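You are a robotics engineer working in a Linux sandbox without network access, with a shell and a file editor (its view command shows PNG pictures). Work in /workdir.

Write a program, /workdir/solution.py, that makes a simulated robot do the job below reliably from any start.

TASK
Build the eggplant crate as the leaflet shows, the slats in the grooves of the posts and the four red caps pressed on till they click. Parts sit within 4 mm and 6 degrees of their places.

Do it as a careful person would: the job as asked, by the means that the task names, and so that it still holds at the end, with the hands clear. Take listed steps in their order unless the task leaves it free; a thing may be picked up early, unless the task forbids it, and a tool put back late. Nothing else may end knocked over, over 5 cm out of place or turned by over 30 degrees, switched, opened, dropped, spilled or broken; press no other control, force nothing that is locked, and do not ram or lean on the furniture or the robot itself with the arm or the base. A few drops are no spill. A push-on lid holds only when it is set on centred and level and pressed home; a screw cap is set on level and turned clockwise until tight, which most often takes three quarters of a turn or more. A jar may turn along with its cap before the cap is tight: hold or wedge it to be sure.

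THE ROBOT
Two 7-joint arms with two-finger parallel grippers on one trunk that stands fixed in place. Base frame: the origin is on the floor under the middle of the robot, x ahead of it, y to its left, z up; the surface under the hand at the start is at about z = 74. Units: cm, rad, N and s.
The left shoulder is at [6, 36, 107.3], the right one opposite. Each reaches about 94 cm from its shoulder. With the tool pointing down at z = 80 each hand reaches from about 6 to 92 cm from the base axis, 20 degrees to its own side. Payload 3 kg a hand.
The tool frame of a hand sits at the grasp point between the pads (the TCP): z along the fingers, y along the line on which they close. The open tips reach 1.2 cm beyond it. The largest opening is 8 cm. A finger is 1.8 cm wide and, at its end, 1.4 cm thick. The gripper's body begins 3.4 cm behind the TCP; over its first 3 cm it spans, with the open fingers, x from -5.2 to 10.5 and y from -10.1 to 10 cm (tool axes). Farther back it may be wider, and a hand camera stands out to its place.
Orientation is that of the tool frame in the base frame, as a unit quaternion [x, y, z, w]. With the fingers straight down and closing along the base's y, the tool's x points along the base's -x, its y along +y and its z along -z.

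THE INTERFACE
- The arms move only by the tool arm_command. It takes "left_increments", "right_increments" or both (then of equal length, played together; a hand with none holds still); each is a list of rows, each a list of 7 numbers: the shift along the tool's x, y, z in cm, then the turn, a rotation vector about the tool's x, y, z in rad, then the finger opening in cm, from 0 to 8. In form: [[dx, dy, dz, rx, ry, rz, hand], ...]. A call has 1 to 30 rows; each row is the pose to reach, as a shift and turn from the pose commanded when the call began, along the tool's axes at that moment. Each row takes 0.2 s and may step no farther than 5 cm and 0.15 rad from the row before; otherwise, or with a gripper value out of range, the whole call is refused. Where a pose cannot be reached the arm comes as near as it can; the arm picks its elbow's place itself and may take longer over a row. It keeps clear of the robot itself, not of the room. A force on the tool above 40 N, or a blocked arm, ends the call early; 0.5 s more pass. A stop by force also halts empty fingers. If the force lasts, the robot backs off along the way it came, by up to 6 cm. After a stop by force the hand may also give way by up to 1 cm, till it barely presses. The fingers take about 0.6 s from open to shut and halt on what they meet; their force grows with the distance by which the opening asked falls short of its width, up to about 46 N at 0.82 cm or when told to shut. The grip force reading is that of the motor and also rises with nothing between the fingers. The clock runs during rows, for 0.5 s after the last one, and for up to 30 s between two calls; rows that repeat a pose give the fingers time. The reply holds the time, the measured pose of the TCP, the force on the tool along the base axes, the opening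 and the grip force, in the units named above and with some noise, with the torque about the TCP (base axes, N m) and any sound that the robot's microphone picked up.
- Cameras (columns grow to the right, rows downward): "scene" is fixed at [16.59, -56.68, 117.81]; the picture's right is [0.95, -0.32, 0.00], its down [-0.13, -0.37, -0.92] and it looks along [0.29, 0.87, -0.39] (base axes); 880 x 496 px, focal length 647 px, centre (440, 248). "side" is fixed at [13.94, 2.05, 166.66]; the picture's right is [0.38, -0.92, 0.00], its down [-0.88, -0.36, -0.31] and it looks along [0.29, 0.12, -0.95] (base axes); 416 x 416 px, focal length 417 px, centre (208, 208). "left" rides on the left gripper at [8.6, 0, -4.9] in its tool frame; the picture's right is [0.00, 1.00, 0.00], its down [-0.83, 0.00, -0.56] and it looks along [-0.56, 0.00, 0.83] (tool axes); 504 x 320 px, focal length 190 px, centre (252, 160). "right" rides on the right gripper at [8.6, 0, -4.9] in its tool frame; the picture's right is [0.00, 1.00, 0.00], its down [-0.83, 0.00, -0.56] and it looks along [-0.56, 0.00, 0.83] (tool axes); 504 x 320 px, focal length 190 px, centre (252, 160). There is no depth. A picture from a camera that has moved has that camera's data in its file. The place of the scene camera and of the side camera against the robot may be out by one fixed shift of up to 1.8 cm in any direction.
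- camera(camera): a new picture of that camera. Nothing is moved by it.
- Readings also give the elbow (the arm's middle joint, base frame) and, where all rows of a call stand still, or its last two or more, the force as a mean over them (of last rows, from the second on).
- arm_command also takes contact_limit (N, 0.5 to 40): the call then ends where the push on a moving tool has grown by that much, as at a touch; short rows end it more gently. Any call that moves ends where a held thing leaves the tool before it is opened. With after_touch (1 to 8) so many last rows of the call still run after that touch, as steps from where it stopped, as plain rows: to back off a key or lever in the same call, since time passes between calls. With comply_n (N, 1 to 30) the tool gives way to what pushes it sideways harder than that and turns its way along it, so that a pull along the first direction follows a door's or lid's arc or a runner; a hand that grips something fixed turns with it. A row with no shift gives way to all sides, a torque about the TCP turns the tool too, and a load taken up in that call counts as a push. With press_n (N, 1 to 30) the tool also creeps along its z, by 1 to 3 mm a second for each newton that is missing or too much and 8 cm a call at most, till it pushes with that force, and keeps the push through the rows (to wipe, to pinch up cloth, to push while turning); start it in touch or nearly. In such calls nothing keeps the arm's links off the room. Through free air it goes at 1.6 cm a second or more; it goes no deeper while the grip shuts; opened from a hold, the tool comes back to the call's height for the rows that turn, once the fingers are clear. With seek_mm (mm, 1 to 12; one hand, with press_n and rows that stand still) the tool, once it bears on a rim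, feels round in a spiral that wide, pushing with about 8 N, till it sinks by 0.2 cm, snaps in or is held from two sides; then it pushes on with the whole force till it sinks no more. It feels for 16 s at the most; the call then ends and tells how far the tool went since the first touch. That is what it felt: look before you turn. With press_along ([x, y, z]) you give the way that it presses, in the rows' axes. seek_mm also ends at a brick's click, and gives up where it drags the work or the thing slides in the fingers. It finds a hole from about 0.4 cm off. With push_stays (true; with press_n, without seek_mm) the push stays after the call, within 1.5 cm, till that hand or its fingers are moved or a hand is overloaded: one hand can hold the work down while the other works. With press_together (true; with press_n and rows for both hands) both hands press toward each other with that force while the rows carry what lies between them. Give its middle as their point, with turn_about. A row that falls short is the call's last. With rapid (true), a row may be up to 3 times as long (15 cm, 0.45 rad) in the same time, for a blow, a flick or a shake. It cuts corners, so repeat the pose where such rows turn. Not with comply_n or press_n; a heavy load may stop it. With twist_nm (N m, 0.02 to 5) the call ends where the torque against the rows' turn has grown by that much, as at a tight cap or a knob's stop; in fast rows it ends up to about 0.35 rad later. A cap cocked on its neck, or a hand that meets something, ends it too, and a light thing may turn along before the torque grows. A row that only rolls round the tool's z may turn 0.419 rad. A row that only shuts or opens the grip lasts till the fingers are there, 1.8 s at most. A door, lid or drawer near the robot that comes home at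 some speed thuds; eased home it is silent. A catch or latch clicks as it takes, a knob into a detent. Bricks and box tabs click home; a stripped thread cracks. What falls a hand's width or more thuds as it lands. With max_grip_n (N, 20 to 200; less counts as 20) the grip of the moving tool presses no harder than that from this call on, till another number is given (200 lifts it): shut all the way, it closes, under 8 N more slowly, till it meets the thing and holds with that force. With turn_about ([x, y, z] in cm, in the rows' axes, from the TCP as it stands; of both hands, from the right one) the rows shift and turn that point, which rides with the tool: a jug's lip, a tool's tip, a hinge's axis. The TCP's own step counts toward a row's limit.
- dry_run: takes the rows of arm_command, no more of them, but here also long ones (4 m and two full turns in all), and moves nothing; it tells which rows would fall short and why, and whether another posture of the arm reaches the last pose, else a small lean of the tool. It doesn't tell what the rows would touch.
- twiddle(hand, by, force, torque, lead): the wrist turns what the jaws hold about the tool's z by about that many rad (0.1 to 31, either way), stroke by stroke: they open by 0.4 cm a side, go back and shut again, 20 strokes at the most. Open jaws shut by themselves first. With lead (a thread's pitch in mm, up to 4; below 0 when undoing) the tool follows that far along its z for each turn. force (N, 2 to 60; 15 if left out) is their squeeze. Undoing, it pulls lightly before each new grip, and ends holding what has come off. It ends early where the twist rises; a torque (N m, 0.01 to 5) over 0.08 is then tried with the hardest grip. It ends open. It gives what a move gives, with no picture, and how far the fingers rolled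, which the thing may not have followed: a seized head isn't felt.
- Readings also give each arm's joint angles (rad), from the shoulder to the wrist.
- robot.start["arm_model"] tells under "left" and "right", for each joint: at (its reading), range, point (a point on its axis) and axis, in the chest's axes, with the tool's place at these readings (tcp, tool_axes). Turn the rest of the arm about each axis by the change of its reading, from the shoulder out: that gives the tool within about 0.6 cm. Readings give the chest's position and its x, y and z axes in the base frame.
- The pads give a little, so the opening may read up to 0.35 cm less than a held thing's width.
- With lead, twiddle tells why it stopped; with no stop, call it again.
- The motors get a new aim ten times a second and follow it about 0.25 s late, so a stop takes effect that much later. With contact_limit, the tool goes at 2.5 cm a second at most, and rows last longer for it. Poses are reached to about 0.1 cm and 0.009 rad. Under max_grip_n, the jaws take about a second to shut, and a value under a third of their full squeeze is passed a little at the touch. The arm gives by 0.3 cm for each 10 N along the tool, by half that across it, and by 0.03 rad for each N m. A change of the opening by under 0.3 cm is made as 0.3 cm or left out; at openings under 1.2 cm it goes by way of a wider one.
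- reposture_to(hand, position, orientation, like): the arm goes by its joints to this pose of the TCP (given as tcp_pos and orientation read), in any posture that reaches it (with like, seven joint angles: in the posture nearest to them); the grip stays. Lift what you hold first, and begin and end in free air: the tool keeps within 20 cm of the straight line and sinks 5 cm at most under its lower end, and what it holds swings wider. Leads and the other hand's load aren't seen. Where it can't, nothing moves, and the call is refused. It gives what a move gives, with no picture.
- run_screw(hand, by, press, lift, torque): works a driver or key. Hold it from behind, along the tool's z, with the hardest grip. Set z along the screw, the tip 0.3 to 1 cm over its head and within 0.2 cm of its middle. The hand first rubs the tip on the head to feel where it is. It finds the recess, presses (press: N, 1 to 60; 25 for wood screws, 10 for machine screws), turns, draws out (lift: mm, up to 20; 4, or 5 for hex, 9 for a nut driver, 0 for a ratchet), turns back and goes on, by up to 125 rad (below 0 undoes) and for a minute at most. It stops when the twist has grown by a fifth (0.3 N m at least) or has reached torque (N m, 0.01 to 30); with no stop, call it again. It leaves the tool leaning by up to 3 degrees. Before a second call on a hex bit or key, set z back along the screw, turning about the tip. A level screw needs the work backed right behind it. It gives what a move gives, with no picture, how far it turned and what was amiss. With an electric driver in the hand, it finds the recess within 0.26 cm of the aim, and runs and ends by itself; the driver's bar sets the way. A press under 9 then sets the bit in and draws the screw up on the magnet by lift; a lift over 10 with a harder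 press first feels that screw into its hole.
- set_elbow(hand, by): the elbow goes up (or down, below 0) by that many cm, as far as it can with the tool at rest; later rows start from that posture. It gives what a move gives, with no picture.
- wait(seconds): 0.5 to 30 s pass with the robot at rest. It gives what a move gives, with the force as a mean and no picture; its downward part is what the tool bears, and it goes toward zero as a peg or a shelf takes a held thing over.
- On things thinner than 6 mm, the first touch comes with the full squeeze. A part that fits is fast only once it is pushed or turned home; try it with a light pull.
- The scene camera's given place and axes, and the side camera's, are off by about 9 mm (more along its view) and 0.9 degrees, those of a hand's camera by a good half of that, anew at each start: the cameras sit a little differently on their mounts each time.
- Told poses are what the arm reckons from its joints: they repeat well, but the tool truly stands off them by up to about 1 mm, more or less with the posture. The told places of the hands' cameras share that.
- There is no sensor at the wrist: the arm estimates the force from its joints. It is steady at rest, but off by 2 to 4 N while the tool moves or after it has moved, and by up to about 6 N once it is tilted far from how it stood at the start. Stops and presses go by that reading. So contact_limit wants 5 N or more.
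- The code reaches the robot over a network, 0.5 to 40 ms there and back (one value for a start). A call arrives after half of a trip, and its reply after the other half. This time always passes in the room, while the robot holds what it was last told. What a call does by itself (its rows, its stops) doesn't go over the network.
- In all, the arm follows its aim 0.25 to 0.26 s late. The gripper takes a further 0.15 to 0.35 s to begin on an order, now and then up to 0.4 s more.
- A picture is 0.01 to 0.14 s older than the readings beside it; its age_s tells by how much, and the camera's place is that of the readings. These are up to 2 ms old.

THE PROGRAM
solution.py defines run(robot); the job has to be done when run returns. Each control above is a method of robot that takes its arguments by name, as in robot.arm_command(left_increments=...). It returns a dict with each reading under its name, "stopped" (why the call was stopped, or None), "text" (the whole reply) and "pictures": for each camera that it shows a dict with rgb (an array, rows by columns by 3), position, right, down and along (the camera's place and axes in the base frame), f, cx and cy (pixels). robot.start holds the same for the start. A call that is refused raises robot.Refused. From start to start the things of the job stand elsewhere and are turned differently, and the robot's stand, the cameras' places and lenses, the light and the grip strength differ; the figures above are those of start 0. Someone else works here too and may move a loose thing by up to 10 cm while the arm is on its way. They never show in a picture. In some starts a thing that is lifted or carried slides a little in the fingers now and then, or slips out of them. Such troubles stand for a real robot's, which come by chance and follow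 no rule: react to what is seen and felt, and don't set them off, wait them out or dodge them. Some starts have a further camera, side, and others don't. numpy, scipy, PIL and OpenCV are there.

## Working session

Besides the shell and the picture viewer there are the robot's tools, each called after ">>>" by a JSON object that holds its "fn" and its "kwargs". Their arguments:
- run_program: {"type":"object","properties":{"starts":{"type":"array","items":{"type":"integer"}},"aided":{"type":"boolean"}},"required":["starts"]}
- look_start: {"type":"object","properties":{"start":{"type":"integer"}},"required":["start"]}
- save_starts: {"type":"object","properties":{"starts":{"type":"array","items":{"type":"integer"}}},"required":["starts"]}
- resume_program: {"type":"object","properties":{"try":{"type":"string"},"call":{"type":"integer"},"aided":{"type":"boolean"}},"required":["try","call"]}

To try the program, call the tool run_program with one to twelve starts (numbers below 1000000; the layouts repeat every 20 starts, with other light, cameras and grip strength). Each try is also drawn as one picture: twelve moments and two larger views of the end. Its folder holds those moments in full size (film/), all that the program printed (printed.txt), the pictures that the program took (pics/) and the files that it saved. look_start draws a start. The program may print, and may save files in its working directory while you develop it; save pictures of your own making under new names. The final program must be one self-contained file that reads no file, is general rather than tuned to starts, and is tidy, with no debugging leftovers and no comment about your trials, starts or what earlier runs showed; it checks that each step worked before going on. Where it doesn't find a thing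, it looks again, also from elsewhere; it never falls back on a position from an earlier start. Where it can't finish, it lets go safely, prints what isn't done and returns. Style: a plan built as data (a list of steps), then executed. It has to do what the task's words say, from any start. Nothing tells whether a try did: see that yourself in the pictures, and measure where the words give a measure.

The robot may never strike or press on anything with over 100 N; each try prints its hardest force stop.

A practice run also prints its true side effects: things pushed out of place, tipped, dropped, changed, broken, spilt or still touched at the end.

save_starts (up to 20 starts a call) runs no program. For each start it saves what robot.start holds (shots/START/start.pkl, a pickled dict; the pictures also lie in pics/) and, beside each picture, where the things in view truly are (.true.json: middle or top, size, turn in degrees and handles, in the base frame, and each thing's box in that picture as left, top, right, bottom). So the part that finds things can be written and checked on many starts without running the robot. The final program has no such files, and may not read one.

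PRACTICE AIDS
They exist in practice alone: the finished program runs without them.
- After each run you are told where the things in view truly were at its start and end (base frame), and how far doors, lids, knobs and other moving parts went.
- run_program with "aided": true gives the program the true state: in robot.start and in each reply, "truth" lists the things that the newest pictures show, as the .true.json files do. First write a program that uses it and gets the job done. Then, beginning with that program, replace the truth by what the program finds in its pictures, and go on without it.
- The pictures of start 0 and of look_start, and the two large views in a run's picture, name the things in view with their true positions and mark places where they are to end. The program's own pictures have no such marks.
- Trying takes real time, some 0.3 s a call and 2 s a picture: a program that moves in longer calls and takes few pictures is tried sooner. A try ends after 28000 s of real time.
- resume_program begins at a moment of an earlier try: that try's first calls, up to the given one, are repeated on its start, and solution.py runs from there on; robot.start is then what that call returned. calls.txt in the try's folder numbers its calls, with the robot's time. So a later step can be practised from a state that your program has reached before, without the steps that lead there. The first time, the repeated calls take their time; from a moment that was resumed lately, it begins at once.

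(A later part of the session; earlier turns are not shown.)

View /workdir/v/a.png

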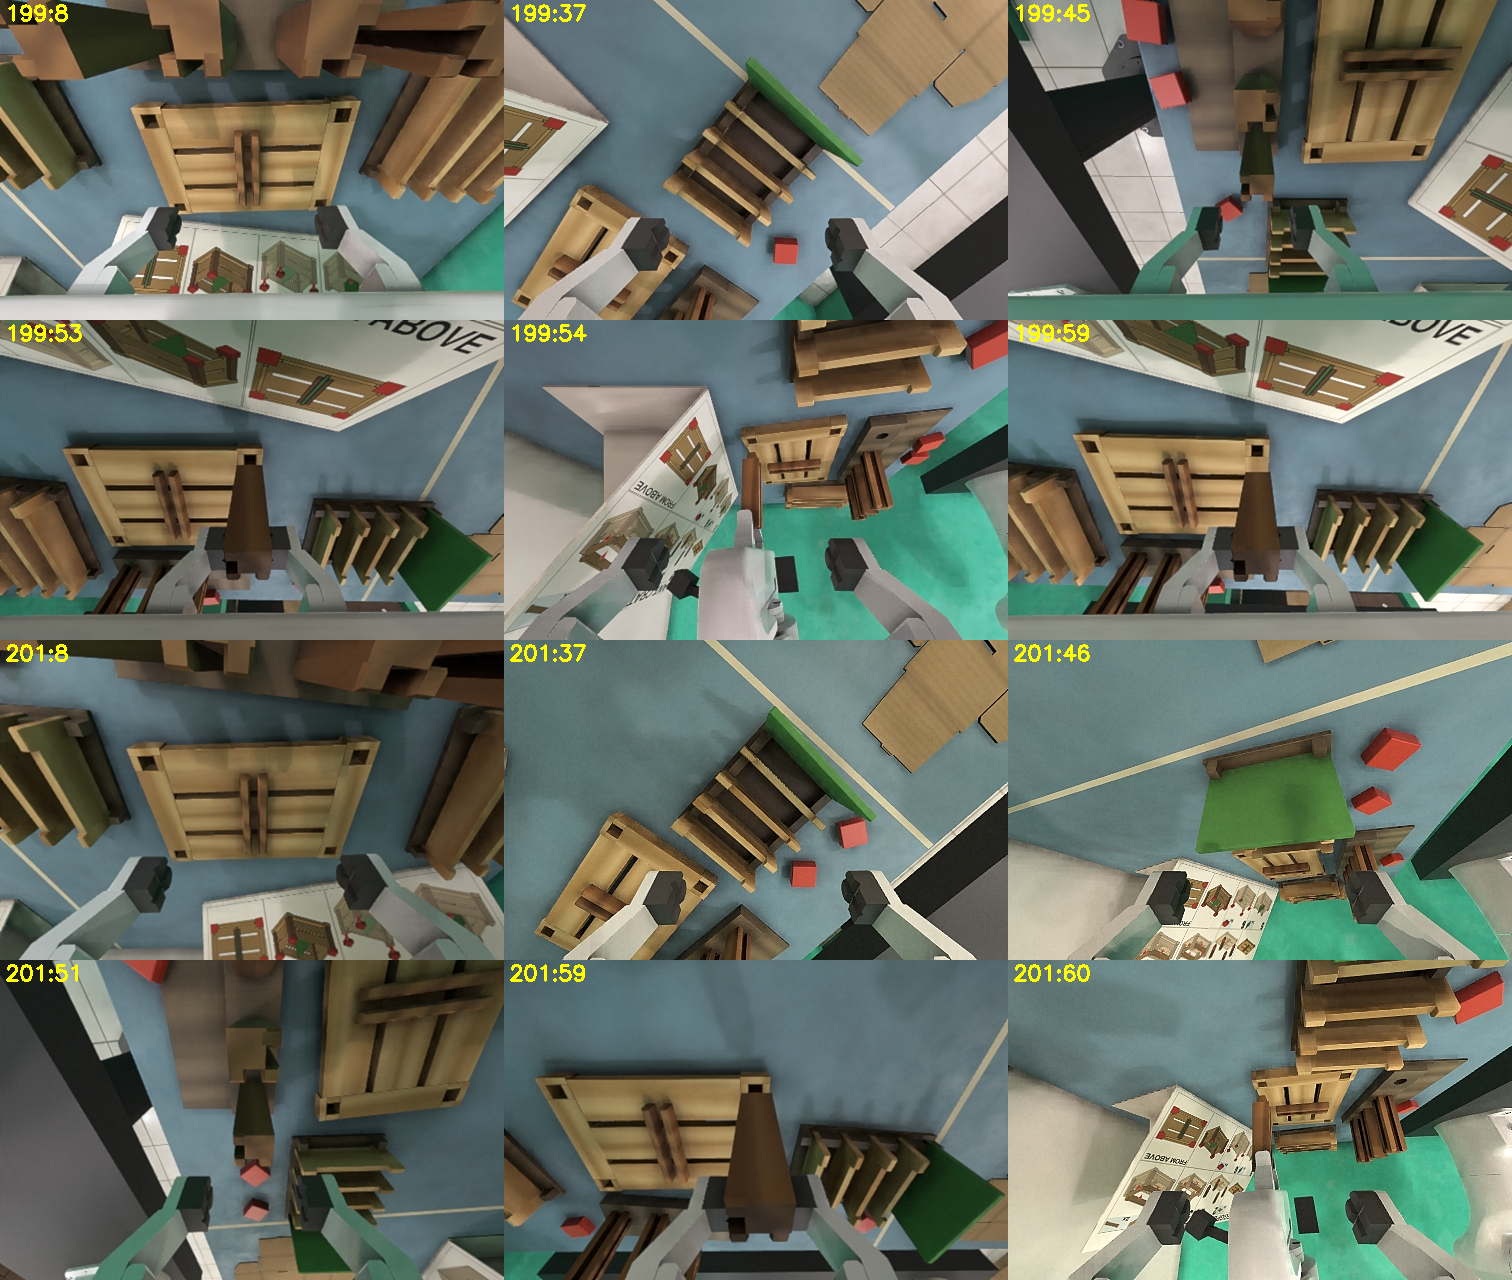

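```bash
cd /workdir; wc -l parts/*.py; cat t126.py; echo ------; cat t122.py; echo -----; cat parts/c_vision.py | head -420
```

```text
   158 parts/a_geometry.py
   145 parts/b_kit.py
   356 parts/c_vision.py
   123 parts/d_search.py
   426 parts/e_arm.py
   269 parts/f_plan.py
   929 parts/g_job.py
  2406 total
from dev import *
import glob,os,sys
def load(d):
    calls=[int(l.split()[0]) for l in open(d+'/calls.txt') if l.split() and l.split()[-1]=='camera']
    files=sorted((f for f in glob.glob(d+'/pics/*.png') if not os.path.basename(f).startswith('000_')),key=lambda f:int(os.path.basename(f).split('_')[0]))
    return dict(zip(calls,files[-len(calls):]))
def pic(f):
    p=json.load(open(f[:-4]+'.json'));p['rgb']=np.array(Image.open(f).convert('RGB'));return p
if __name__=='__main__':
  ims=[]
  for s in (199,201):
    F=load('runs/062_start%d'%s);ks=list(F)
    for k in [ks[2],ks[11]]+[k for k in ks if k>44][:4]:
        im=np.ascontiguousarray(pic(F[k])['rgb']);cv2.putText(im,'%d:%d'%(s,k),(5,20),0,0.7,(255,255,0),2);ims.append(im)
  save(tile(ims,3))
------
from dev import *
import glob,os
d='runs/056_start193'
calls=[int(l.split()[0]) for l in open(d+'/calls.txt') if l.split() and l.split()[-1]=='camera']
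files=sorted((f for f in glob.glob(d+'/pics/*.png') if not os.path.basename(f).startswith('000_')),key=lambda f:int(os.path.basename(f).split('_')[0]))
Fi=dict(zip(calls,files[-len(calls):]))
L,R=Lens(),Lens()
def V(k,w=8,other=None):
    f=Fi[k];p=json.load(open(f[:-4]+'.json'));p['rgb']=np.array(Image.open(f).convert('RGB'));return View(p,L if 'left' in f else R,w,other)
F=upright(65.3,25.2,74,89);floor=Thing('floor',F)
vs=[V(k) for k in (8,11,14,17,20)]
print('cal',calibrate(vs,[Group([floor],STANDING)],[floor]),P(floor.pose))
ims=[]
def case(a,b,w,seats,show=False):
    parts=[Thing(s.kind,floor.pose@s.pose) for s in seats];crate=[floor]+parts
    o=V(a,w);fit([o],[Group(crate,STANDING)],crate,(4,3,2),far=8)
    r=V(b,8,Thing('hand',o.tool,hand_shape(w)));r.lens=Lens();calibrate([r],[Group(crate,RIGID)],crate)
    out=[]
    for p in parts[:4]:
        b4=p.pose;s0=support([o,r],[p],crate)[0];fit([o,r],[Group([p],FREE,p.pose@shift(z=5))],crate,(4,3,2,2));out.append('%s %.2f>%.2f %.0f %s'%(p.pose[:2,3].round(0).tolist(),s0,*support([o,r],[p],crate),D(inv(b4)@p.pose)));p.pose=b4
    print(a,b,P(floor.pose),*out,sep='\n   ')
    if show: ims.extend([overlay(o,parts[:4],2,None,crate),overlay(r,parts[:4],2,None,crate)])
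def near(pts): return [s for s in SEATS[4:12] if any(np.linalg.norm((floor.pose@s.pose)[:3,3]-p)<2.5 for p in pts)]
order=[(59,25,75.8),(71.5,25,75.8),(65.5,34.5,75.8),(65.5,15.6,75.8),(59,25,80.2),(71.5,25,80.2),(65.5,15.6,80.2),(65.5,34.5,80.2)]
for a,b,w,n in((333,334,.7,7),(450,451,.7,7)):
    case(a,b,w,SEATS[:4]+near(order[:n]),True)
save(tile(ims,2))
print('---')
ims=[]
def case2(ks,seats):
    parts=[Thing(s.kind,floor.pose@s.pose) for s in seats];crate=[floor]+parts
    vs=[V(k,w) for k,w in ks]
    fit(vs,[Group(crate,STANDING)],crate,(4,3,2),far=8)
    S=Scene.__new__(Scene);S.things=lambda without=():crate;S.could_lie=lambda p:True
    out=[]
    for p in parts[:4]:
        b4=p.pose;s0=support(vs,[p],crate,creases=True)[0]
        poses=[b4@shift(z=z)@turn('x',a)@turn('y',b) for a in (0,-3,3) for b in (0,-3,3) for z in (0,0.5)]
        s=S.best_of(vs,[p],poses,FREE)
        top=apply(p.pose,(0,0,POST_HEIGHT))-apply(b4,(0,0,POST_HEIGHT))
        out.append('%s %.2f>%.2f top %s %s'%(b4[:2,3].round(0).tolist(),s0,s,top.round(2).tolist(),D(inv(b4)@p.pose)));p.pose=b4
    print(ks,P(floor.pose),*out,sep='\n   ')
    return vs,parts,crate
vs,parts,crate=case2([(k,8) for k in (505,508,511,514)],SEATS[:4]+near(order[:7]))
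vs,parts,crate=case2([(k,8) for k in (517,520,523,526)],SEATS[:4]+near(order[:7]))
print('+++')
def case3(vs,seats,seat):
    parts=[Thing(s.kind,floor.pose@s.pose) for s in seats];crate=[floor]+parts
    fit(vs[:1] if len(vs)==2 else vs,[Group(crate,STANDING)],crate,(4,3,2),far=8)
    if len(vs)==2: vs[1].lens=Lens();calibrate([vs[1]],[Group(crate,RIGID)],crate)
    S=Scene.__new__(Scene);S.things=lambda without=():crate;S.could_lie=lambda p:True
    p=parts[seats.index(seat)];b4=p.pose
    s=S.best_of(vs,[p],leanings(p.kind,b4),FREE);print('  plain',round(s,2),D(inv(b4)@p.pose))
    s=S.best_of(vs,[p],[b4@shift(y=y)@turn('z',a) for y,a in ((0,0),(.3,2),(.3,-2),(-.3,2),(-.3,-2),(.6,0),(-.6,0))],FREE);print('  wide',round(s,2),D(inv(b4)@p.pose))
seat=near([order[5]])[0]
o=V(244,1.9);case3([o,V(245,8,Thing('hand',o.tool,hand_shape(1.9)))],SEATS[:4]+near(order[:4])+[seat],seat)
case3([V(k) for k in (505,508,511,514)],SEATS[:4]+near(order[:7]),seat)
case3([V(k) for k in (517,520,523,526)],SEATS[:4]+near(order[:7]),seat)
-----


# ------------------------------------------------------------------ seeing

PADS = Thing('pads', shift(z=1000), pad_shape())


class Lens:
    """How a camera truly sits against its told place, and how much too warm its colours are."""

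    def __init__(self):
        self.error, self.cast = np.eye(4), 0.0


class View:
    """A picture from a hand's camera."""

    def __init__(self, picture, lens, opening, other_hand=None):
        self.lens, self.slack = lens, np.eye(4)
        self.rgb = np.asarray(picture['rgb'], np.float32)
        self.soft = cv2.GaussianBlur(self.rgb, (0, 0), 0.7)
        self.focal, self.centre = picture['f'], np.array([picture['cx'], picture['cy']]) - 0.5
        self.limit = np.array(self.rgb.shape[1::-1]) - (4, 12)
        axes = Rotation.from_matrix(np.array([picture['right'], picture['down'], picture['along']], float).T).as_matrix()
        self.told = frame(axes, picture['position'])
        self.tool = self.told @ inv(MOUNT)
        self.fingers = Thing('fingers', self.tool, finger_shape(round(opening, 1)))
        self.hands = [self.fingers, other_hand] if other_hand else [self.fingers]

    @property
    def pose(self):
        return self.told @ self.lens.error @ self.slack

    def of_pads(self):
        """The same picture as a view of PADS alone."""
        view = copy.copy(self)
        view.told, view.slack, view.hands = PADS.pose @ MOUNT, np.eye(4), []
        return view

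    def project(self, points):
        q = apply(inv(self.pose), points)
        return self.centre + self.focal * q[..., :2] / np.maximum(q[..., 2:], 1e-3)

    def shows(self, pixels):
        return (pixels > 3).all(-1) & (pixels < self.limit).all(-1)

    def on_level(self, pixels, z):
        """Where the rays through these pixels meet the level plane at z."""
        flat = (np.asarray(pixels, float) - self.centre) / self.focal
        rays = np.concatenate([flat, np.ones_like(flat[..., :1])], -1) @ self.pose[:3, :3].T
        return self.pose[:3, 3] + rays * (z - self.pose[2, 3]) / np.minimum(rays[..., 2:], -1e-3)

    def mask(self, thing):
        """1 where the thing is in the picture."""
        mask = np.zeros(self.rgb.shape[:2], np.float32)
        for piece in thing.shape.pieces:
            corners = self.project(apply(thing.pose, piece)).clip(-4000, 4000).round().astype(np.int32)
            cv2.fillConvexPoly(mask, cv2.convexHull(corners), 1)
        return mask

    def covered(self, points, scenery):
        """Which of the points lie behind the hands or behind things of the scenery."""
        hidden = np.zeros(len(points), bool)
        for thing in [*self.hands, *scenery]:
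            back = inv(thing.pose)
            grown = 0.12 if thing in self.hands else -0.002
            hidden |= thing.shape.hides(apply(back, self.pose[:3, 3]), apply(back, points), grown)
        return hidden


def sample(image, pixels):
    grid = pixels.reshape(-1, pixels.shape[-2], 2).astype(np.float32)
    found = cv2.remap(image, grid, None, cv2.INTER_CUBIC, borderMode=cv2.BORDER_REPLICATE)
    return found.reshape(pixels.shape[:-1] + image.shape[2:])


class Edges:
    """The edges of a thing that a view should show, and the nearest edges that it does show."""

    def __init__(self, view, thing, scenery):
        self.view, self.thing, shape = view, thing, thing.shape
        to_camera = inv(view.pose) @ thing.pose
        to_eye = inv(to_camera)[:3, 3] - shape.points
        facing_a, facing_b = (to_eye * shape.face_a).sum(1), (to_eye * shape.face_b).sum(1)
        world, q = apply(thing.pose, shape.points), apply(to_camera, shape.points)
        pixels = view.project(world)
        index = np.flatnonzero((np.maximum(facing_a, facing_b) > 0) & (q[:, 2] > 1.5) & view.shows(pixels) & (world[:, 2] > TABLE - 1))
        index = index[~view.covered(world[index], {*scenery, thing})]
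        q, tangent = q[index], shape.tangents[index] @ to_camera[:3, :3].T
        along = view.focal * (tangent[:, :2] - q[:, :2] / q[:, 2:] * tangent[:, 2:]) / q[:, 2:]
        self.index, self.pixels, self.scale = index, pixels[index], np.linalg.norm(along, axis=1)
        self.normals = unit(along)[:, ::-1] * (-1, 1)
        self.outline = (facing_a * facing_b)[index] < 0
        self.length = shape.step[index] * self.scale
        self.offset = self.weight = self.strength = np.zeros(len(index))

    def slopes(self, reach):
        """Steps of half a pixel across the edges, and how steeply the colour changes at the inner ones."""
        across = np.arange(-reach - 1.5, reach + 1.51, 0.5)
        line = self.pixels[:, None] + across[:, None] * self.normals[:, None]
        along = (self.normals[:, ::-1] * (1, -1))[:, None]
        profile = sum(sample(self.view.soft, line + k * along) for k in (-1, 0, 1)) / 3
        return across, np.linalg.norm(profile[:, 2:] - profile[:, :-2], axis=2)

    def search(self, reach):
        """Looks across each edge, up to reach pixels far, for the likeliest step in colour."""
        if len(self.index) == 0:
            return self
        across, slope = self.slopes(reach)
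        peak = (slope[:, 1:-1] >= slope[:, :-2]) & (slope[:, 1:-1] > slope[:, 2:])
        merit = np.where(peak, np.minimum(slope[:, 1:-1], 25) * np.exp(-0.5 * (across[2:-2] / (0.6 * reach)) ** 2), 0)
        rows, best = np.arange(len(merit)), merit.argmax(1) + 1
        before, top, after = slope[rows, best - 1], slope[rows, best], slope[rows, best + 1]
        self.offset = across[best + 1] + 0.5 * np.clip(0.5 * (before - after) / np.minimum(before - 2 * top + after, -1e-6), -0.5, 0.5)
        self.strength = np.where(merit.max(1) > 0, top, 0)
        self.weight = np.minimum(self.length / 3, 1) * np.clip((self.strength - 3) / 10, 0, 1) * self.distinct()
        return self

    def distinct(self):
        """Less than 1 where an edge runs too near another one, or its own end, to be placed well."""
        shape, factor = self.thing.shape, np.ones(len(self.index))
        i, j = cKDTree(self.pixels).query_pairs(4.0, output_type='ndarray').T
        edge, gap = shape.edge[self.index], abs(((self.pixels[i] - self.pixels[j]) * self.normals[i]).sum(1))
        crowded = (edge[i] != edge[j]) & (abs((self.normals[i] * self.normals[j]).sum(1)) > 0.9) & (gap > 0.3) & (gap < 2.5)
        factor[np.r_[i[crowded], j[crowded]]] = 0.15
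        return np.where(shape.from_end[self.index] * self.scale < 1.5, 0.3, 1) * factor


def sweep(all_edges, far):
    """Shifts the edges together in the picture, by up to far pixels, to where they meet the most steps in colour."""
    all_edges = [edges for edges in all_edges if len(edges.index)]
    shifts = np.mgrid[-far:far + 1, -far:far + 1].reshape(2, -1).T
    merit = np.zeros(len(shifts))
    for edges in all_edges:
        slope = gaussian_filter1d(np.minimum(edges.slopes(int(1.5 * far))[1], 15), 2, axis=1)
        columns = np.round(2 * edges.normals @ shifts.T).astype(int) + slope.shape[1] // 2
        merit += edges.length @ np.take_along_axis(slope, columns, 1)
    best = shifts[(merit * (1 - 0.05 * (shifts ** 2).sum(1) / far ** 2)).argmax()]
    for edges in all_edges:
        edges.pixels = edges.pixels + best


def support(views, things, scenery, creases=False):
    """The share of the things' outline that the views bear out, and its length in pixels."""
    met = whole = 0.0
    for view, thing in itertools.product(views, things):
        edges = Edges(view, thing, scenery).search(2)
        sharp = (thing.shape.face_a * thing.shape.face_b).sum(1)[edges.index] < 0.8
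        length = edges.length * (edges.outline | (sharp & creases))
        met += (length * np.clip((edges.strength - 2) / 4, 0, 1) * np.clip(1.6 - abs(edges.offset), 0, 1)).sum()
        whole += length.sum()
    return met / max(whole, 30), whole


def is_reversed(views, cap, scenery):
    """Whether most views show the uneven shades of a socket where the cap's top should be, or a plain face where its socket should."""
    votes = 0
    for view, (z, side) in itertools.product(views, ((CAP_HEIGHT, 1), (0, -1))):
        points = apply(cap.pose, np.c_[np.mgrid[-1.25:1.25:11j, -1.25:1.25:11j].reshape(2, -1).T, np.full(121, z)])
        to_eye, pixels = view.pose[:3, 3] - points.mean(0), view.project(points)
        facing = side * unit(to_eye) @ cap.pose[:3, 2]
        if facing > 0.3 and np.linalg.norm(to_eye) < 32 and view.shows(pixels).all() and view.covered(points, {*scenery} - {cap}).mean() < 0.05:
            dark, middling, bright = np.percentile(sample(view.soft, pixels[None])[0, :, 0], (10, 50, 90))
            votes += side * np.sign((bright - dark) * facing - 0.17 * middling)
    return votes > 0


class Group:
    """Things that are fitted as one rigid body. play: its likely shift (cm) and turn (rad) about the pivot."""

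    def __init__(self, things, play, pivot=None):
        self.things, self.play = list(things), play
        self.pivot = self.origin = self.things[0].pose if pivot is None else pivot

    def move_to(self, pivot):
        change, self.pivot = pivot @ inv(self.pivot), pivot
        for thing in self.things:
            thing.pose = change @ thing.pose


STANDING = (2, 2, 0.02, 0.001, 0.001, 0.3)
LENS_PLAY = (0.5, 0.5, 0.5, 0.015, 0.015, 0.015)
ARM_PLAY = (0.04, 0.04, 0.04, 0.0007, 0.0007, 0.0007)
RIGID = (1e-6,) * 6


def fit(views, groups, scenery, reaches=(4, 3, 2, 2), lens=None, far=0):
    """Moves the groups, and the lens if one is given, till their edges lie on those in the views, at first up to far pixels off."""
    count = len(groups)
    slack_play = ARM_PLAY if len(views) > 1 else RIGID
    stiffness = np.concatenate([g.play for g in groups] + [LENS_PLAY if lens else RIGID] + [slack_play] * len(views)) ** -2.0
    scenery, mount = {*scenery, *(thing for group in groups for thing in group.things)}, views[0].lens.error
    for round_, reach in enumerate(reaches):
        seen = []
        for (k, view), (i, group) in itertools.product(enumerate(views), enumerate(groups)):
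            all_edges = [Edges(view, thing, scenery) for thing in group.things]
            if far and round_ < 2:
                sweep(all_edges, far)
            seen += [(k, i, edges.search(reach)) for edges in all_edges]
        for again in range(4):
            now = [inv(g.origin) @ g.pivot for g in groups] + [inv(mount) @ views[0].lens.error] + [v.slack for v in views]
            normal, pull = np.diag(stiffness), -stiffness * np.concatenate([untwist(T) for T in now])
            for k, i, edges in seen:
                if len(edges.index) < 3:
                    continue
                view, n = edges.view, edges.normals
                p = apply(inv(groups[i].pivot) @ edges.thing.pose, edges.thing.shape.points[edges.index])
                to_camera = inv(view.pose) @ groups[i].pivot
                q = apply(to_camera, p)
                miss = ((edges.pixels - view.centre - view.focal * q[:, :2] / q[:, 2:]) * n).sum(1) + edges.offset
                by_point = view.focal / q[:, 2:] * np.c_[n, -(n * q[:, :2]).sum(1) / q[:, 2]]
                by_shift, by_camera = by_point @ to_camera[:3, :3], -np.c_[by_point, np.cross(q, by_point)]
                slopes = np.c_[by_shift, np.cross(p, by_shift), by_camera, by_camera]
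                weight = edges.weight / (1 + ((miss if again else edges.offset) / (0.2 * reach)) ** 2) ** 2
                columns = (6 * np.array([[i], [count], [count + 1 + k]]) + np.arange(6)).ravel()
                normal[np.ix_(columns, columns)] += slopes.T @ (slopes * weight[:, None])
                pull[columns] += slopes.T @ (weight * miss)
            steps = np.linalg.solve(normal, pull).reshape(-1, 6)
            for group, step in zip(groups, steps):
                group.move_to(group.pivot @ twist(step))
            if lens:
                lens.error = lens.error @ twist(steps[count])
            for view, step in zip(views, steps[count + 1:]):
                view.slack = view.slack @ twist(step)


def calibrate(views, groups, scenery):
    """Finds how the views' camera sits on its mount, from the groups and from the hand's own pads. Gives how well these then agree."""
    lens, pad_views, tried = views[0].lens, [view.of_pads() for view in views[:4]], []
    for depth in (0, -1, 1, -2, 2):
        lens.error = shift(z=depth)
        for group in groups:
            group.move_to(group.origin)
        fit(views, groups, scenery, (6, 5, 4, 3), lens, 20)
        fit(views + pad_views, groups + [Group([PADS], RIGID)], scenery, (5, 4, 3, 3, 2, 2), lens)
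        merit = support(views, groups[0].things, scenery, creases=True)[0] + 0.3 * support(pad_views, [PADS], [])[0]
        tried.append((merit, lens.error, [group.pivot for group in groups]))
    merit, lens.error, pivots = max(tried, key=lambda result: result[0])
    for group, pivot in zip(groups, pivots):
        group.move_to(pivot)
    fit(views + [view.of_pads() for view in views], groups + [Group([PADS], RIGID)], scenery, (3, 2, 2, 2), lens)
    return merit / 1.3


def ramp(value, low, high):
    return np.clip((value - low) / (high - low), 0, 1)


def tints(view):
    """Per pixel, how bright, how warm and how green it is."""
    light = np.log(view.soft + 10)
    return light.mean(2), light[..., 0] - light[..., 2] - view.lens.cast, light[..., 1] - light[..., ::2].mean(2)


def balance(views):
    """Measures a camera's colour cast on the table, which is the bluest large thing in views from high up."""
    _, warm, green = np.hstack([tints(view) for view in views])
    views[0].lens.cast += float(np.percentile(warm[green < 0.25], 15)) - TABLE_WARMTH


def colours(view):
    """Per pixel, from 0 to 1, how much it looks like each of the materials."""
    bright, warm, green = tints(view)
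    table = ramp(warm, -0.05, -0.15) * ramp(green, 0.35, 0.25)
    bright = bright - np.median(bright[table > 0.5] if (table > 0.5).any() else bright)
    red = ramp(warm, 0.45, 0.6) * ramp(green, -0.08, -0.18)
    wood = ramp(warm, 0.05, 0.25) * ramp(green, 0.45, 0.3) * (1 - red)
    return {'table': table, 'red': red, 'wood': wood, 'pale': wood * ramp(bright, -0.8, 0.3), 'dark': wood * ramp(bright, 0.2, -0.2),
            'green': ramp(green, 0.3, 0.45) * ramp(warm, -0.35, -0.2), 'paper': ramp(bright, -0.3, -0.1) * ramp(abs(warm - 0.09), 0.28, 0.18)}


def ring(x0, x1, y0, y1, width=1.2):
    return [(x0 - width, x0, y0, y1), (x1, x1 + width, y0, y1), (x0, x1, y0 - width, y0), (x0, x1, y1, y1 + width)]


def strips(length, places, width=0.7):
    return [(-length / 2, length / 2, y - width / 2, y + width / 2) for y in places]


def slat_rack_look(length, slots):
    top, between = RACK_BED + SLAT_HEIGHT - 0.4, [y + d for y in slots for d in (-1.0, 1.0)]
    beyond = [(a * (length / 2 + 0.4), a * (length / 2 + 1.6), y - 0.35, y + 0.35) for a in SIGNS for y in slots]
    return [('pale', top, 1.5, strips(length, slots)), ('pale', top, -1.0, strips(length, between)), ('pale', top, -0.5, beyond)]


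# How the things look from above, the least mistakable first: (material, height, weight, rectangles x0, x1, y0, y1).
LOOKS = {
    'floor': [('pale', DECK, 1.6, [(-10.9, 10.9, -7.6, 7.6)]), ('pale', DECK, -0.8, ring(-10.9, 10.9, -7.6, 7.6)),
              ('pale', DECK, -0.8, strips(16, (-2.6, 2.6), 0.5) +
               [(a * 9.0, a * 10.0, b * 5.7, b * 6.7) for a in SIGNS for b in SIGNS])],
    'short rack': slat_rack_look(SHORT, rack_slots(5)[:4]) + [('green', 7.5, 0.5, strips(SHORT, rack_slots(5)[4:]))],
    'post rack': [('dark', 0.5, 1, [(-8, 2.25, -10.7, 10.7)]), ('wood', 0.5, -1, ring(-8, 2.25, -10.7, 10.7)),
                  ('wood', 11.0, 0.5, strips(2.4, (8.1, 2.7, -2.7, -8.1), 2.4))],
    'long rack': slat_rack_look(LONG, rack_slots(4)),
    'leaflet': [('paper', 0.6, 1, [(0, 1.0, -20.9, 20.9)]), ('table', 0.6, 0.7, [(-1.2, -0.2, -20.9, 20.9)]),
                ('paper', 0.6, -0.3, [(0, 1.0, 21.2, 23), (0, 1.0, -23, -21.2)])],
}


class Overhead:
    """Views redrawn as seen from straight above, for searching the whole table."""
    CELL = 0.25

    def __init__(self, views, area=(15, 100, -30, 75)):
        self.views, self.colours, self.maps = views, [colours(view) for view in views], {}
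        self.grid = np.dstack(np.meshgrid(np.arange(*area[:2], self.CELL), np.arange(*area[2:], self.CELL)))

    def map(self, material, height):
        if (material, height) not in self.maps:
            points, total, count = np.dstack([self.grid, np.full(self.grid.shape[:2], TABLE + height)]), 0, 1e-6
            for view, colour in zip(self.views, self.colours):
                pixels = view.project(points)
                seen = view.shows(pixels) * (sample(view.mask(view.fingers), pixels) < 0.5)
                total, count = total + seen * sample(colour[material], pixels), count + seen
            self.maps[material, height] = (total / count).astype(np.float32)
        return self.maps[material, height]

    def wall(self, beyond):
        """The table's left edge, where the wall stands, as a line (normal x, normal y, distance) past y = beyond."""
        table, y, best = self.map('table', 0), self.grid[:, 0, 1], (0.0, np.array([0, 1.0, self.grid[-1, 0, 1]]))
        fall = np.maximum(np.roll(table, 2, axis=0) - np.roll(table, -2, axis=0), 0)[:, abs(self.grid[0, :, 0] - 60) < 22]
        for slope in np.arange(-0.2, 0.2, 0.005):
            shear = np.float32([[1, 0, 0], [-slope, 1, slope * fall.shape[1] / 2]])
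            merit = cv2.warpAffine(fall, shear, fall.shape[::-1]).mean(1) * (y > beyond) * (y < y[-4])
            if merit.max() > best[0]:
                near = merit * (abs(y - y[merit.argmax()]) < 0.8)
                best = merit.max(), np.array([-slope, 1, near @ y / near.sum() - slope * 60]) / np.hypot(slope, 1)
        return best[1]

    def near_edge(self):
        """The x at which the table begins."""
        share = self.map('table', 0)[abs(self.grid[:, 0, 1] - 20) < 30].mean(0)
        return self.grid[0, (np.roll(share, -3) - share)[:-3].argmax() + 3, 0]

    def search(self, look, allowed=True, count=3):
        """The likeliest places of a standing thing with this look, as (merit, pose)."""
        half = int(max(np.hypot(r[i], r[j]) for *_, rectangles in look for r in rectangles for i in (0, 1) for j in (2, 3)) / self.CELL) + 2
        kernels = {}
        for material, height, weight, rectangles in look:
            layer = np.zeros((2 * half + 1, 2 * half + 1), np.float32)
            for rectangle in rectangles:
                x0, x1, y0, y1 = np.round(np.array(rectangle) / self.CELL).astype(int) + half
                layer[min(y0, y1):max(y0, y1) + 1, min(x0, x1):max(x0, x1) + 1] = 1
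            kernels[material, height] = kernels.get((material, height), 0) + weight * layer / layer.sum()
        best, best_yaw = np.full(self.grid.shape[:2], -1.0), np.zeros(self.grid.shape[:2])
        for yaw in range(0, 360, 3):
            turning = cv2.getRotationMatrix2D((half, half), -yaw, 1)
            merit = sum(cv2.filter2D(self.map(*key), -1, cv2.warpAffine(kernel, turning, kernel.shape), borderType=cv2.BORDER_CONSTANT)
                        for key, kernel in kernels.items())
            best_yaw, best = np.where(merit > best, yaw, best_yaw), np.maximum(merit, best)
        best, found = np.where(allowed, best, -1), []
        for _ in range(count):
            cell = np.unravel_index(best.argmax(), best.shape)
            found.append((best[cell], upright(*self.grid[cell], TABLE, best_yaw[cell])))
            best[np.linalg.norm(self.grid - self.grid[cell], axis=2) < 2.5] = -1
        return found
```

```bash
cd /workdir; sed -n 1,330p parts/g_job.py | cut -c1-200 | head -c 29000
```

```text
# ------------------------------------------------------------------ knowing what is where

IN_RACK = (0.2, 0.2, 0.03, 0.02, 0.02, 0.05)
IN_SOCKET = (0.06, 0.06, 0.01, 0.005, 0.005, 0.04)
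ROCKING = (0.03, 0.03, 0.05, 0.02, 0.02, 0.02)
AS_GRIPPED = (0.5, 0.05, 0.5, 0.005, 0.012, 0.01)
IN_HAND = (0.5, 0.05, 0.5, 0.005, 0.1, 0.01)
IN_HAND_ROUGHLY = (0.5, 0.2, 0.5, 0.2, 0.1, 0.1)
ON_TABLE = (1.0, 1.0, 0.02, 0.005, 0.005, 0.2)
LOOSE = (0.5, 0.5, 0.5, 0.15, 0.15, 0.15)
FREE = (0.3, 0.3, 0.3, 0.05, 0.05, 0.05)
STILL = (0.1, 0.1, 0.1, 0.01, 0.01, 0.01)

PARKED = tool_pose(42, -42, 106, 50, -10)
HIGH_UP = [tool_pose(44, 18, 110, 0, 20), tool_pose(60, 18, 110, 0, 15)]
HOVER = 2.2                             # a load is measured this far over where it first meets its seat
ALL_ROUND = ((0, 10), (65, 20), (-60, 5), (-120, 10), (-180, 25))


class Scene:
    """The two arms, and what they have seen."""

    def __init__(self, robot):
        self.wall = np.array([0, 1.0, 52.0])        # its normal, and how far it is from the origin
        self.left, self.right = Arm(robot, 'left', self.wall), Arm(robot, 'right', self.wall)
        self.left.other, self.right.other = self.right, self.left
        self.fixtures = {}          # floor, racks and leaflet by kind
        self.parts = []
        self.base = {}              # part -> the floor or rack that it stands in
        self.homes = {}             # slat rack -> where it stood at first
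        self.seated = {}            # seat's name -> part
        self.edge = 45.0            # the x at which the table begins
        self.asides = itertools.cycle((0, -1, 1))       # a look that is repeated is taken from elsewhere
        self.level = TABLE          # the height that the hands keep above, higher while parts may lie anywhere
        self.surveyed = False
        self.unsure = False         # whether things may have moved since they were last looked at
        self.doubted = []           # posts that did not show in their sockets

    def things(self, without=()):
        return [thing for thing in [*self.fixtures.values(), *self.parts] if thing not in without]

    def relief(self, *without):
        vice = [self.right.hand] if self.right.load else []
        return Relief(self.things((*without, self.left.load)) + vice, self.wall, self.level)

    def with_contents(self, thing):
        return [thing] + [part for part in self.parts if self.base.get(part) is thing]

    def with_riders(self, rack):
        """A rack with all that stands in it or lies on it."""
        half, loose = rack.shape.corners[:, :2].max(0), [part for part in self.parts if part not in self.base and part is not self.right.load]
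        return self.with_contents(rack) + [part for part in loose if (abs(apply(inv(rack.pose), part.middle)[:2]) < half).all()]

    def missing(self):
        return [kind for kind, (count, _) in KIT.items() for _ in range(count - sum(part.kind == kind for part in self.parts))]

    def in_crate(self, part):
        return (abs(apply(inv(self.fixtures['floor'].pose) @ part.pose, part.shape.points)[:, :2]) < (10.7, 7.4)).all(1).any()

    def on_table(self, points):
        """Whether something with these points lies safely on the free part of the table."""
        return points[:, 0].mean() > self.edge + 3 and 0 < (self.wall[2] - points[:, :2] @ self.wall[:2]).min() < WORK_WIDTH

    def astray(self, part):
        """Whether a part is anywhere but in a rack, in its seat or, if it is a cap, upright beside the crate."""
        return part not in self.base and (part.kind != 'cap' or lean_of(part.pose) > 10 or self.in_crate(part))

    def seat_pose(self, seat):
        """Where the seat is now: slats and caps go by the posts as these truly stand."""
        pose = self.fixtures[seat.base].pose @ seat.pose if seat.base else seat.pose
        posts = [self.seated[name].pose for name in seat.posts if name in self.seated]
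        if len(posts) == 1 and seat.kind == 'cap':
            return posts[0] @ shift(z=POST_HEIGHT - CAP_DEPTH)
        if len(posts) == 2:
            a, b = (apply(inv(pose) @ post, (0, 0, POST_HEIGHT)) for post in posts)
            return pose @ upright(*(a + b)[:2] / 2, 0, np.degrees(np.arctan((b - a)[1] / (b - a)[0])))
        return pose

    def upon(self, seat):
        """The filled seats whose parts are held by the part in this seat, or lie on it."""
        later = [other for other in SEATS[SEATS.index(seat) + 1:] if other.name in self.seated and other.posts]
        return [other for other in later if seat.name in other.posts or set(other.posts) <= set(seat.posts)]

    def resting_on(self, part):
        return [self.seated[other.name] for seat in SEATS if self.seated.get(seat.name) is part for other in self.upon(seat)]

    def pinned(self, part):
        """Whether a part can't have left its seat: it is a cap that has clicked, or another part keeps it there."""
        return (part.kind == 'cap' and part in self.seated.values()) or (self.resting_on(part) and part not in self.doubted)

    def is_open(self, seat):
        return seat.name not in self.seated and set(seat.posts) <= set(self.seated)

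    def sits_in(self, part, seat):
        middle = shift(*part.shape.middle)
        gaps = [apart(self.seat_pose(seat) @ stance @ twirl @ middle, part.pose @ middle) for stance in seat.stances for twirl in seat.turns]
        near = any(distance < 0.35 and angle < 5.5 for distance, angle in gaps)
        return part.kind == seat.kind and near and not (seat in SEATS and is_askew(part))

    # ---- looking

    def view_of(self, arm, point, distance, yaw, pitch):
        """A picture of the point from about this far and this way round, or None if the hand can't get there."""
        relief, axes = self.relief(), tool_pose(0, 0, 0, yaw, pitch)
        goal = shift(*(point - apply(axes @ MOUNT, (0, 0, distance)))) @ axes
        hand, inward = arm.outline(8), unit(np.array([50, 20 * arm.sign]) - goal[:2, 3])
        for way in range(0, 15, 2):
            pose = shift(*way * inward) @ goal
            pose = raised(pose, max(relief.rise(apply(pose, hand), 2.5) + 2.5, 0))
            if arm.ease(pose) > 0.2 and relief.wall_gap(apply(pose, hand)) > 2.5 and arm.get_to(pose, relief, 8):
                return arm.look()
        return None

    def views_of(self, arm, point, distance, angles=ALL_ROUND, aside=0):
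        return [view for view in [self.view_of(arm, point, distance, yaw + 20 * aside, pitch) for yaw, pitch in angles] if view]

    def watch(self):
        """Brings the right hand's camera to where it sees the left hand's load from the side."""
        arm, relief, load = self.right, self.relief(), self.left.load
        options = []
        for yaw, distance in itertools.product(range(0, 111, 10), (22, 25, 28, 31, 35)):
            axes = tool_pose(0, 0, 0, yaw, -35)
            pose = shift(*(load.middle - 1.5 * UP - apply(axes @ MOUNT, (0, 0, distance)))) @ axes
            options.append((distance / (abs(axes[:3, 0] @ self.left.pose[:3, 1]) + 0.3) + 0.05 * abs(yaw - 70), pose))
        with suppress(Trouble):
            for _, pose in sorted(options, key=lambda option: option[0]) if not arm.load else ():
                roomy = arm.ease(pose) > 0.2 and relief.rise(apply(pose, arm.outline(8)), 1.5) < -2
                if roomy and arm.gap_to_other([raised(pose, z) for z in (0, 5, 10)], 8) > 3 and arm.get_to(pose, relief, 8, berth=2.5):
                    return

    def best_of(self, views, things, poses, play, reaches=(3, 2), far=0, pivot=None):
        """Fits things as one body, starting with the first at each of the poses; keeps the fit that the views bear out best."""
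        pivot = shift(*things[0].shape.middle * (play in (LOOSE, FREE, STILL))) if pivot is None else pivot
        group, tried = Group(things, play, things[0].pose @ pivot), []
        for pose in poses:
            group.move_to(pose @ pivot)
            group.origin = group.pivot
            fit(views, [group], self.things(), reaches, far=far)
            share, length = support(views, things, self.things(), creases=True)
            share *= play != LOOSE or things[0].kind not in KIT or self.could_lie(things[0])
            tried.append(((share - 0.6) * length if share > 0.6 else share - 1, share, group.pivot))
        _, share, pose = max(tried, key=lambda result: result[0])
        group.move_to(pose)
        return share

    def refine(self, views, part):
        """Measures a part in its rack; a post may face any of four ways."""
        turns = QUARTERS if part.kind == 'post' else (0,)
        return self.best_of(views, [part], [part.pose @ turn('z', angle) for angle in turns], IN_RACK)

    def locate(self, views, fixture):
        """Measures the floor or a rack with what stands in it, and tries round about if it isn't where it was thought to be."""
        things, pose = self.with_contents(fixture), fixture.pose
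        share = self.best_of(views, things, [pose], STANDING, (4, 4, 3, 2), 8)
        for enough, steps, yaw_step in ((0.72, (0,), 3), (0.68, (0, -1.5, 1.5), 8), (0.45, range(-9, 10, 3), 8)):
            if share < enough:
                poses = [shift(x, y) @ pose @ turn('z', yaw) for x in steps for y in steps for yaw in (0, -yaw_step, yaw_step)]
                share = self.best_of(views, things, [fixture.pose] + poses, STANDING, (4, 3, 2), 12)

    def locate_leaflet(self, views):
        """Measures the leaflet, whose printed frame and long lower edge are easily mistaken."""
        leaflet = self.fixtures['leaflet']
        for across, along, yaws in (((0,), range(-18, 19, 2), (0,)), ((0, -0.8, 0.8), (0, -0.8, 0.8), (0, -2.5, 2.5))):
            poses = [leaflet.pose @ shift(x, y) @ turn('z', yaw) for x in across for y in along for yaw in yaws]
            share = self.best_of(views, [leaflet], poses, STANDING, (6, 4, 3, 2))
        if share < 0.55:
            raise Trouble('the leaflet cannot be made out')

    def track(self, views, fixture):
        things = self.with_contents(fixture)
        fit(views, [Group(things, STANDING)], self.things(), (4, 3, 2), far=8)
        if support(views, things, self.things())[0] < (0.5 if fixture.kind in RACKS else 0.72):
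            self.locate(views, fixture)
        if support(views, things, self.things())[0] < 0.5:
            raise Trouble(f'the {fixture.kind} is not where it was')

    def stands_flat(self, fixture):
        """Whether a look shows that the floor or a rack still stands on the table."""
        things, before = self.with_contents(fixture), fixture.pose
        share = self.best_of([self.left.look()], things, [before], LOOSE, (6, 4, 3, 2), 10)
        risen = apply(fixture.pose, fixture.shape.corners)[:, 2].max() - apply(before, fixture.shape.corners)[:, 2].max()
        Group(things, RIGID).move_to(before)
        return share > 0.55 and risen < 0.8

    def side_view(self, fixture):
        """A picture from the right hand, with its camera's place set by the fixture."""
        view = self.right.look()
        view.lens = copy.copy(view.lens)
        fit([view], [Group(self.with_contents(fixture), RIGID)], self.things(), (4, 3, 2), view.lens, 6)
        return view

    def measure_posts(self, views, posts):
        """Measures posts in their sockets, and checks that they are there: a slat that jams can draw one out."""
        fit(views, [Group([post], IN_SOCKET) for post in posts], self.things(), (2, 2))
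        self.doubted = [post for post in posts for share, length in [support(views, [post], self.things())] if share < 0.52 and length > 60]
        if self.doubted:
            raise Trouble('a post does not show in its socket')

    def measure_load(self, own, side, firm):
        """Measures how the load sits in the fingers, from the hand's own view and from the side."""
        arm = self.left
        part, pivot, play = arm.load, inv(arm.hold), IN_HAND if firm else IN_HAND_ROUGHLY
        if self.best_of([own, side], [part], [part.pose], AS_GRIPPED if firm else play, (3, 2), 0, pivot) < 0.8:
            slides = [turn(axis, angle) for axis in ('y' if firm else 'xy') for angle in (0, *range(-51, 52, 6))]
            slides += [shift(x, 0, z) for x in (-0.6, 0, 0.6) for z in (-0.6, 0, 0.6)]
            first = part.pose
            self.best_of([own, side], [part], [own.tool @ slide @ arm.hold for slide in slides], play, (4, 3, 2), 8, pivot)
            self.best_of([own, side], [part], [first, part.pose], AS_GRIPPED if firm else play, (3, 2), 0, pivot)
        arm.hold = inv(own.tool) @ part.pose

    # ---- the first look round

    def survey(self):
        if self.surveyed:
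            return
        self.right.go(PARKED)
        self.right.trail, self.parts, self.base, views, aside = [], [], {}, [], next(self.asides)
        for pose in HIGH_UP:
            self.left.go(shift(y=7 * aside) @ pose, opening=8)
            views.append(self.left.look())
        balance(views)
        likely = self.find_fixtures(views)
        floor = self.fixtures['floor']
        views += self.views_of(self.left, floor.pose[:3, 3], 22, ((0, 0), (70, 25), (-90, 0), (-180, 25), (-135, 0), (-45, 30)))
        for kind in RACKS:
            views += self.views_of(self.left, self.fixtures[kind].pose[:3, 3], 24, [(-20, 15)])
        if calibrate(views, [Group([floor], STANDING)], self.things()) < 0.7:
            raise Trouble('the floor cannot be made out')
        for kind in RACKS:
            rack, *parts = self.with_contents(self.fixtures[kind])
            self.best_of(views, [rack, *parts], likely[kind], STANDING, (4, 4, 3, 2), 8)
            self.locate(views, rack)
            if np.mean([self.refine(views, part) for part in parts]) < 0.7:
                raise Trouble(f'the {kind} cannot be made out')
        self.locate_leaflet(views)
        overhead = Overhead(views)
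        self.wall[:], self.edge = overhead.wall(self.fixtures['long rack'].pose[1, 3] + 5), overhead.near_edge()
        self.homes = {self.fixtures[kind]: self.fixtures[kind].pose for kind in ('long rack', 'short rack')}
        for cap in self.unknown_caps(views):
            self.settle(views, cap)
            self.parts.append(cap)
        self.calibrate_right()
        self.surveyed = True

    def calibrate_right(self):
        rack = self.fixtures['short rack']
        self.left.travel(tool_pose(42, 34, 104), self.relief())
        views = self.views_of(self.right, rack.pose[:3, 3], 24, ((0, 0), (130, 20), (70, -20)))
        groups = [Group(self.with_contents(self.fixtures[kind]), RIGID) for kind in ('short rack', 'floor')]
        calibrate(views, groups, self.things())
        self.right.retrace()

    def find_fixtures(self, views):
        """Finds floor, racks and leaflet roughly. Gives for each the likeliest poses."""
        overhead, likely = Overhead(views), {}
        free = np.ones(overhead.grid.shape[:2], bool)
        for kind, look in LOOKS.items():
            allowed = free
            if kind == 'leaflet':
                way = overhead.grid - self.fixtures['floor'].pose[:2, 3]
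                allowed = (way[..., 0] > 5) & (way[..., 0] < 35) & (abs(way[..., 1]) < 25)
            likely[kind] = [pose for _, pose in overhead.search(look, allowed)]
            pose = likely[kind][0]
            self.fixtures[kind] = Thing(kind, pose)
            free = free & (np.linalg.norm(overhead.grid - pose[:2, 3], axis=2) > 10)
            for held, place in RACKS.get(kind, []):
                self.parts.append(Thing(held, pose @ place))
                self.base[self.parts[-1]] = self.fixtures[kind]
        self.wall[:] = overhead.wall(self.fixtures['long rack'].pose[1, 3] + 5)
        return likely

    def unknown_caps(self, views):
        """Finds by their colour the caps, other than those known, that stand on the table or on the plate of the posts' rack."""
        leaflet = self.fixtures['leaflet']
        for view in views:
            _, _, stats, centres = cv2.connectedComponentsWithStats((colours(view)['red'] > 0.5).astype(np.uint8))
            for area, centre in zip(stats[1:, cv2.CC_STAT_AREA], centres[1:]):
                spot = view.on_level(centre, TABLE + 1.2)
                size = area * (apply(inv(view.pose), spot)[2] / view.focal) ** 2
                caps = [part for part in self.parts if part.kind == 'cap']
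                known = view.covered(spot[None], [leaflet, *caps])[0] or any(np.linalg.norm(cap.middle - spot) < 2.6 for cap in caps)
                cap, poses = Thing('cap', np.eye(4)), [upright(*spot[:2], TABLE + 0.1, yaw) for yaw in (0, 30, 60)]
                if 4 < size < 30 and not known and self.best_of(views, [cap], poses, LOOSE, (8, 6, 4, 3, 2)) > 0.55:
                    yield cap

    def settle(self, views, cap):
        """Sets a cap that stands nearly upright level on what is under it, unless the views speak against that."""
        if lean_of(cap.pose) < 12:
            leaning, share = cap.pose, support(views, [cap], self.things(), creases=True)[0]
            under = Relief(self.things([cap]), self.wall).rise(np.array([[*cap.pose[:2, 3], 0]]), 0)
            if self.best_of(views, [cap], [upright(*cap.pose[:2, 3], under, yaw_of(cap.pose))], STANDING) < share - 0.06 and lean_of(leaning) > 5:
                cap.pose = leaning

    # ---- looking again after a mishap

    def take_stock(self):
        """Checks that all is still where it was, and finds again what isn't."""
        arm, spot, aside = self.left, np.r_[self.left.pose[:2, 3], TABLE + 2], next(self.asides) if self.missing() else 0
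        risen = arm.go(raised(arm.aim, np.clip(104 - arm.aim[2, 3], 0, 6)), 1.5)
        self.right.retrace()
        if not risen:
            self.level = TABLE
            arm.travel(HIGH_UP[0], self.relief())
        self.level = TABLE + 14
        views = self.views_of(arm, spot, 26)
        for pose in HIGH_UP[:0 if self.right.load else 2]:
            arm.travel(pose, self.relief(), 8)
            views.append(arm.look())
        self.drop_absent(views)
        for fixture in [None, *(self.fixtures[kind] for kind in ('floor', *RACKS))]:
            if self.missing():
                more = self.views_of(arm, fixture.middle, 28, aside=aside) if fixture else []
                self.search(more + views[-2:] if more else views)
        self.level, found = TABLE, len(self.parts)
        for part in sorted(self.parts, key=lambda part: (part.kind != 'post', part.middle[2])):
            if self.astray(part) and part is not self.right.load:
                self.inspect(part)
        self.find_wedged(views)
        self.unsure = len(self.parts) < found

    def top_of(self, views, post):
        """Where the views show the top of a post that stands in its socket, and may be pushed aside."""
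        before = post.pose
        self.best_of(views, [post], [before @ turn('x', a) @ turn('y', b) for a in (0, -2, 2, 4) for b in (0, -4, -2, 2)], ROCKING)
        top, post.pose = apply(post.pose, (0, 0, POST_HEIGHT)), before
        return top

    def find_wedged(self, views):
```

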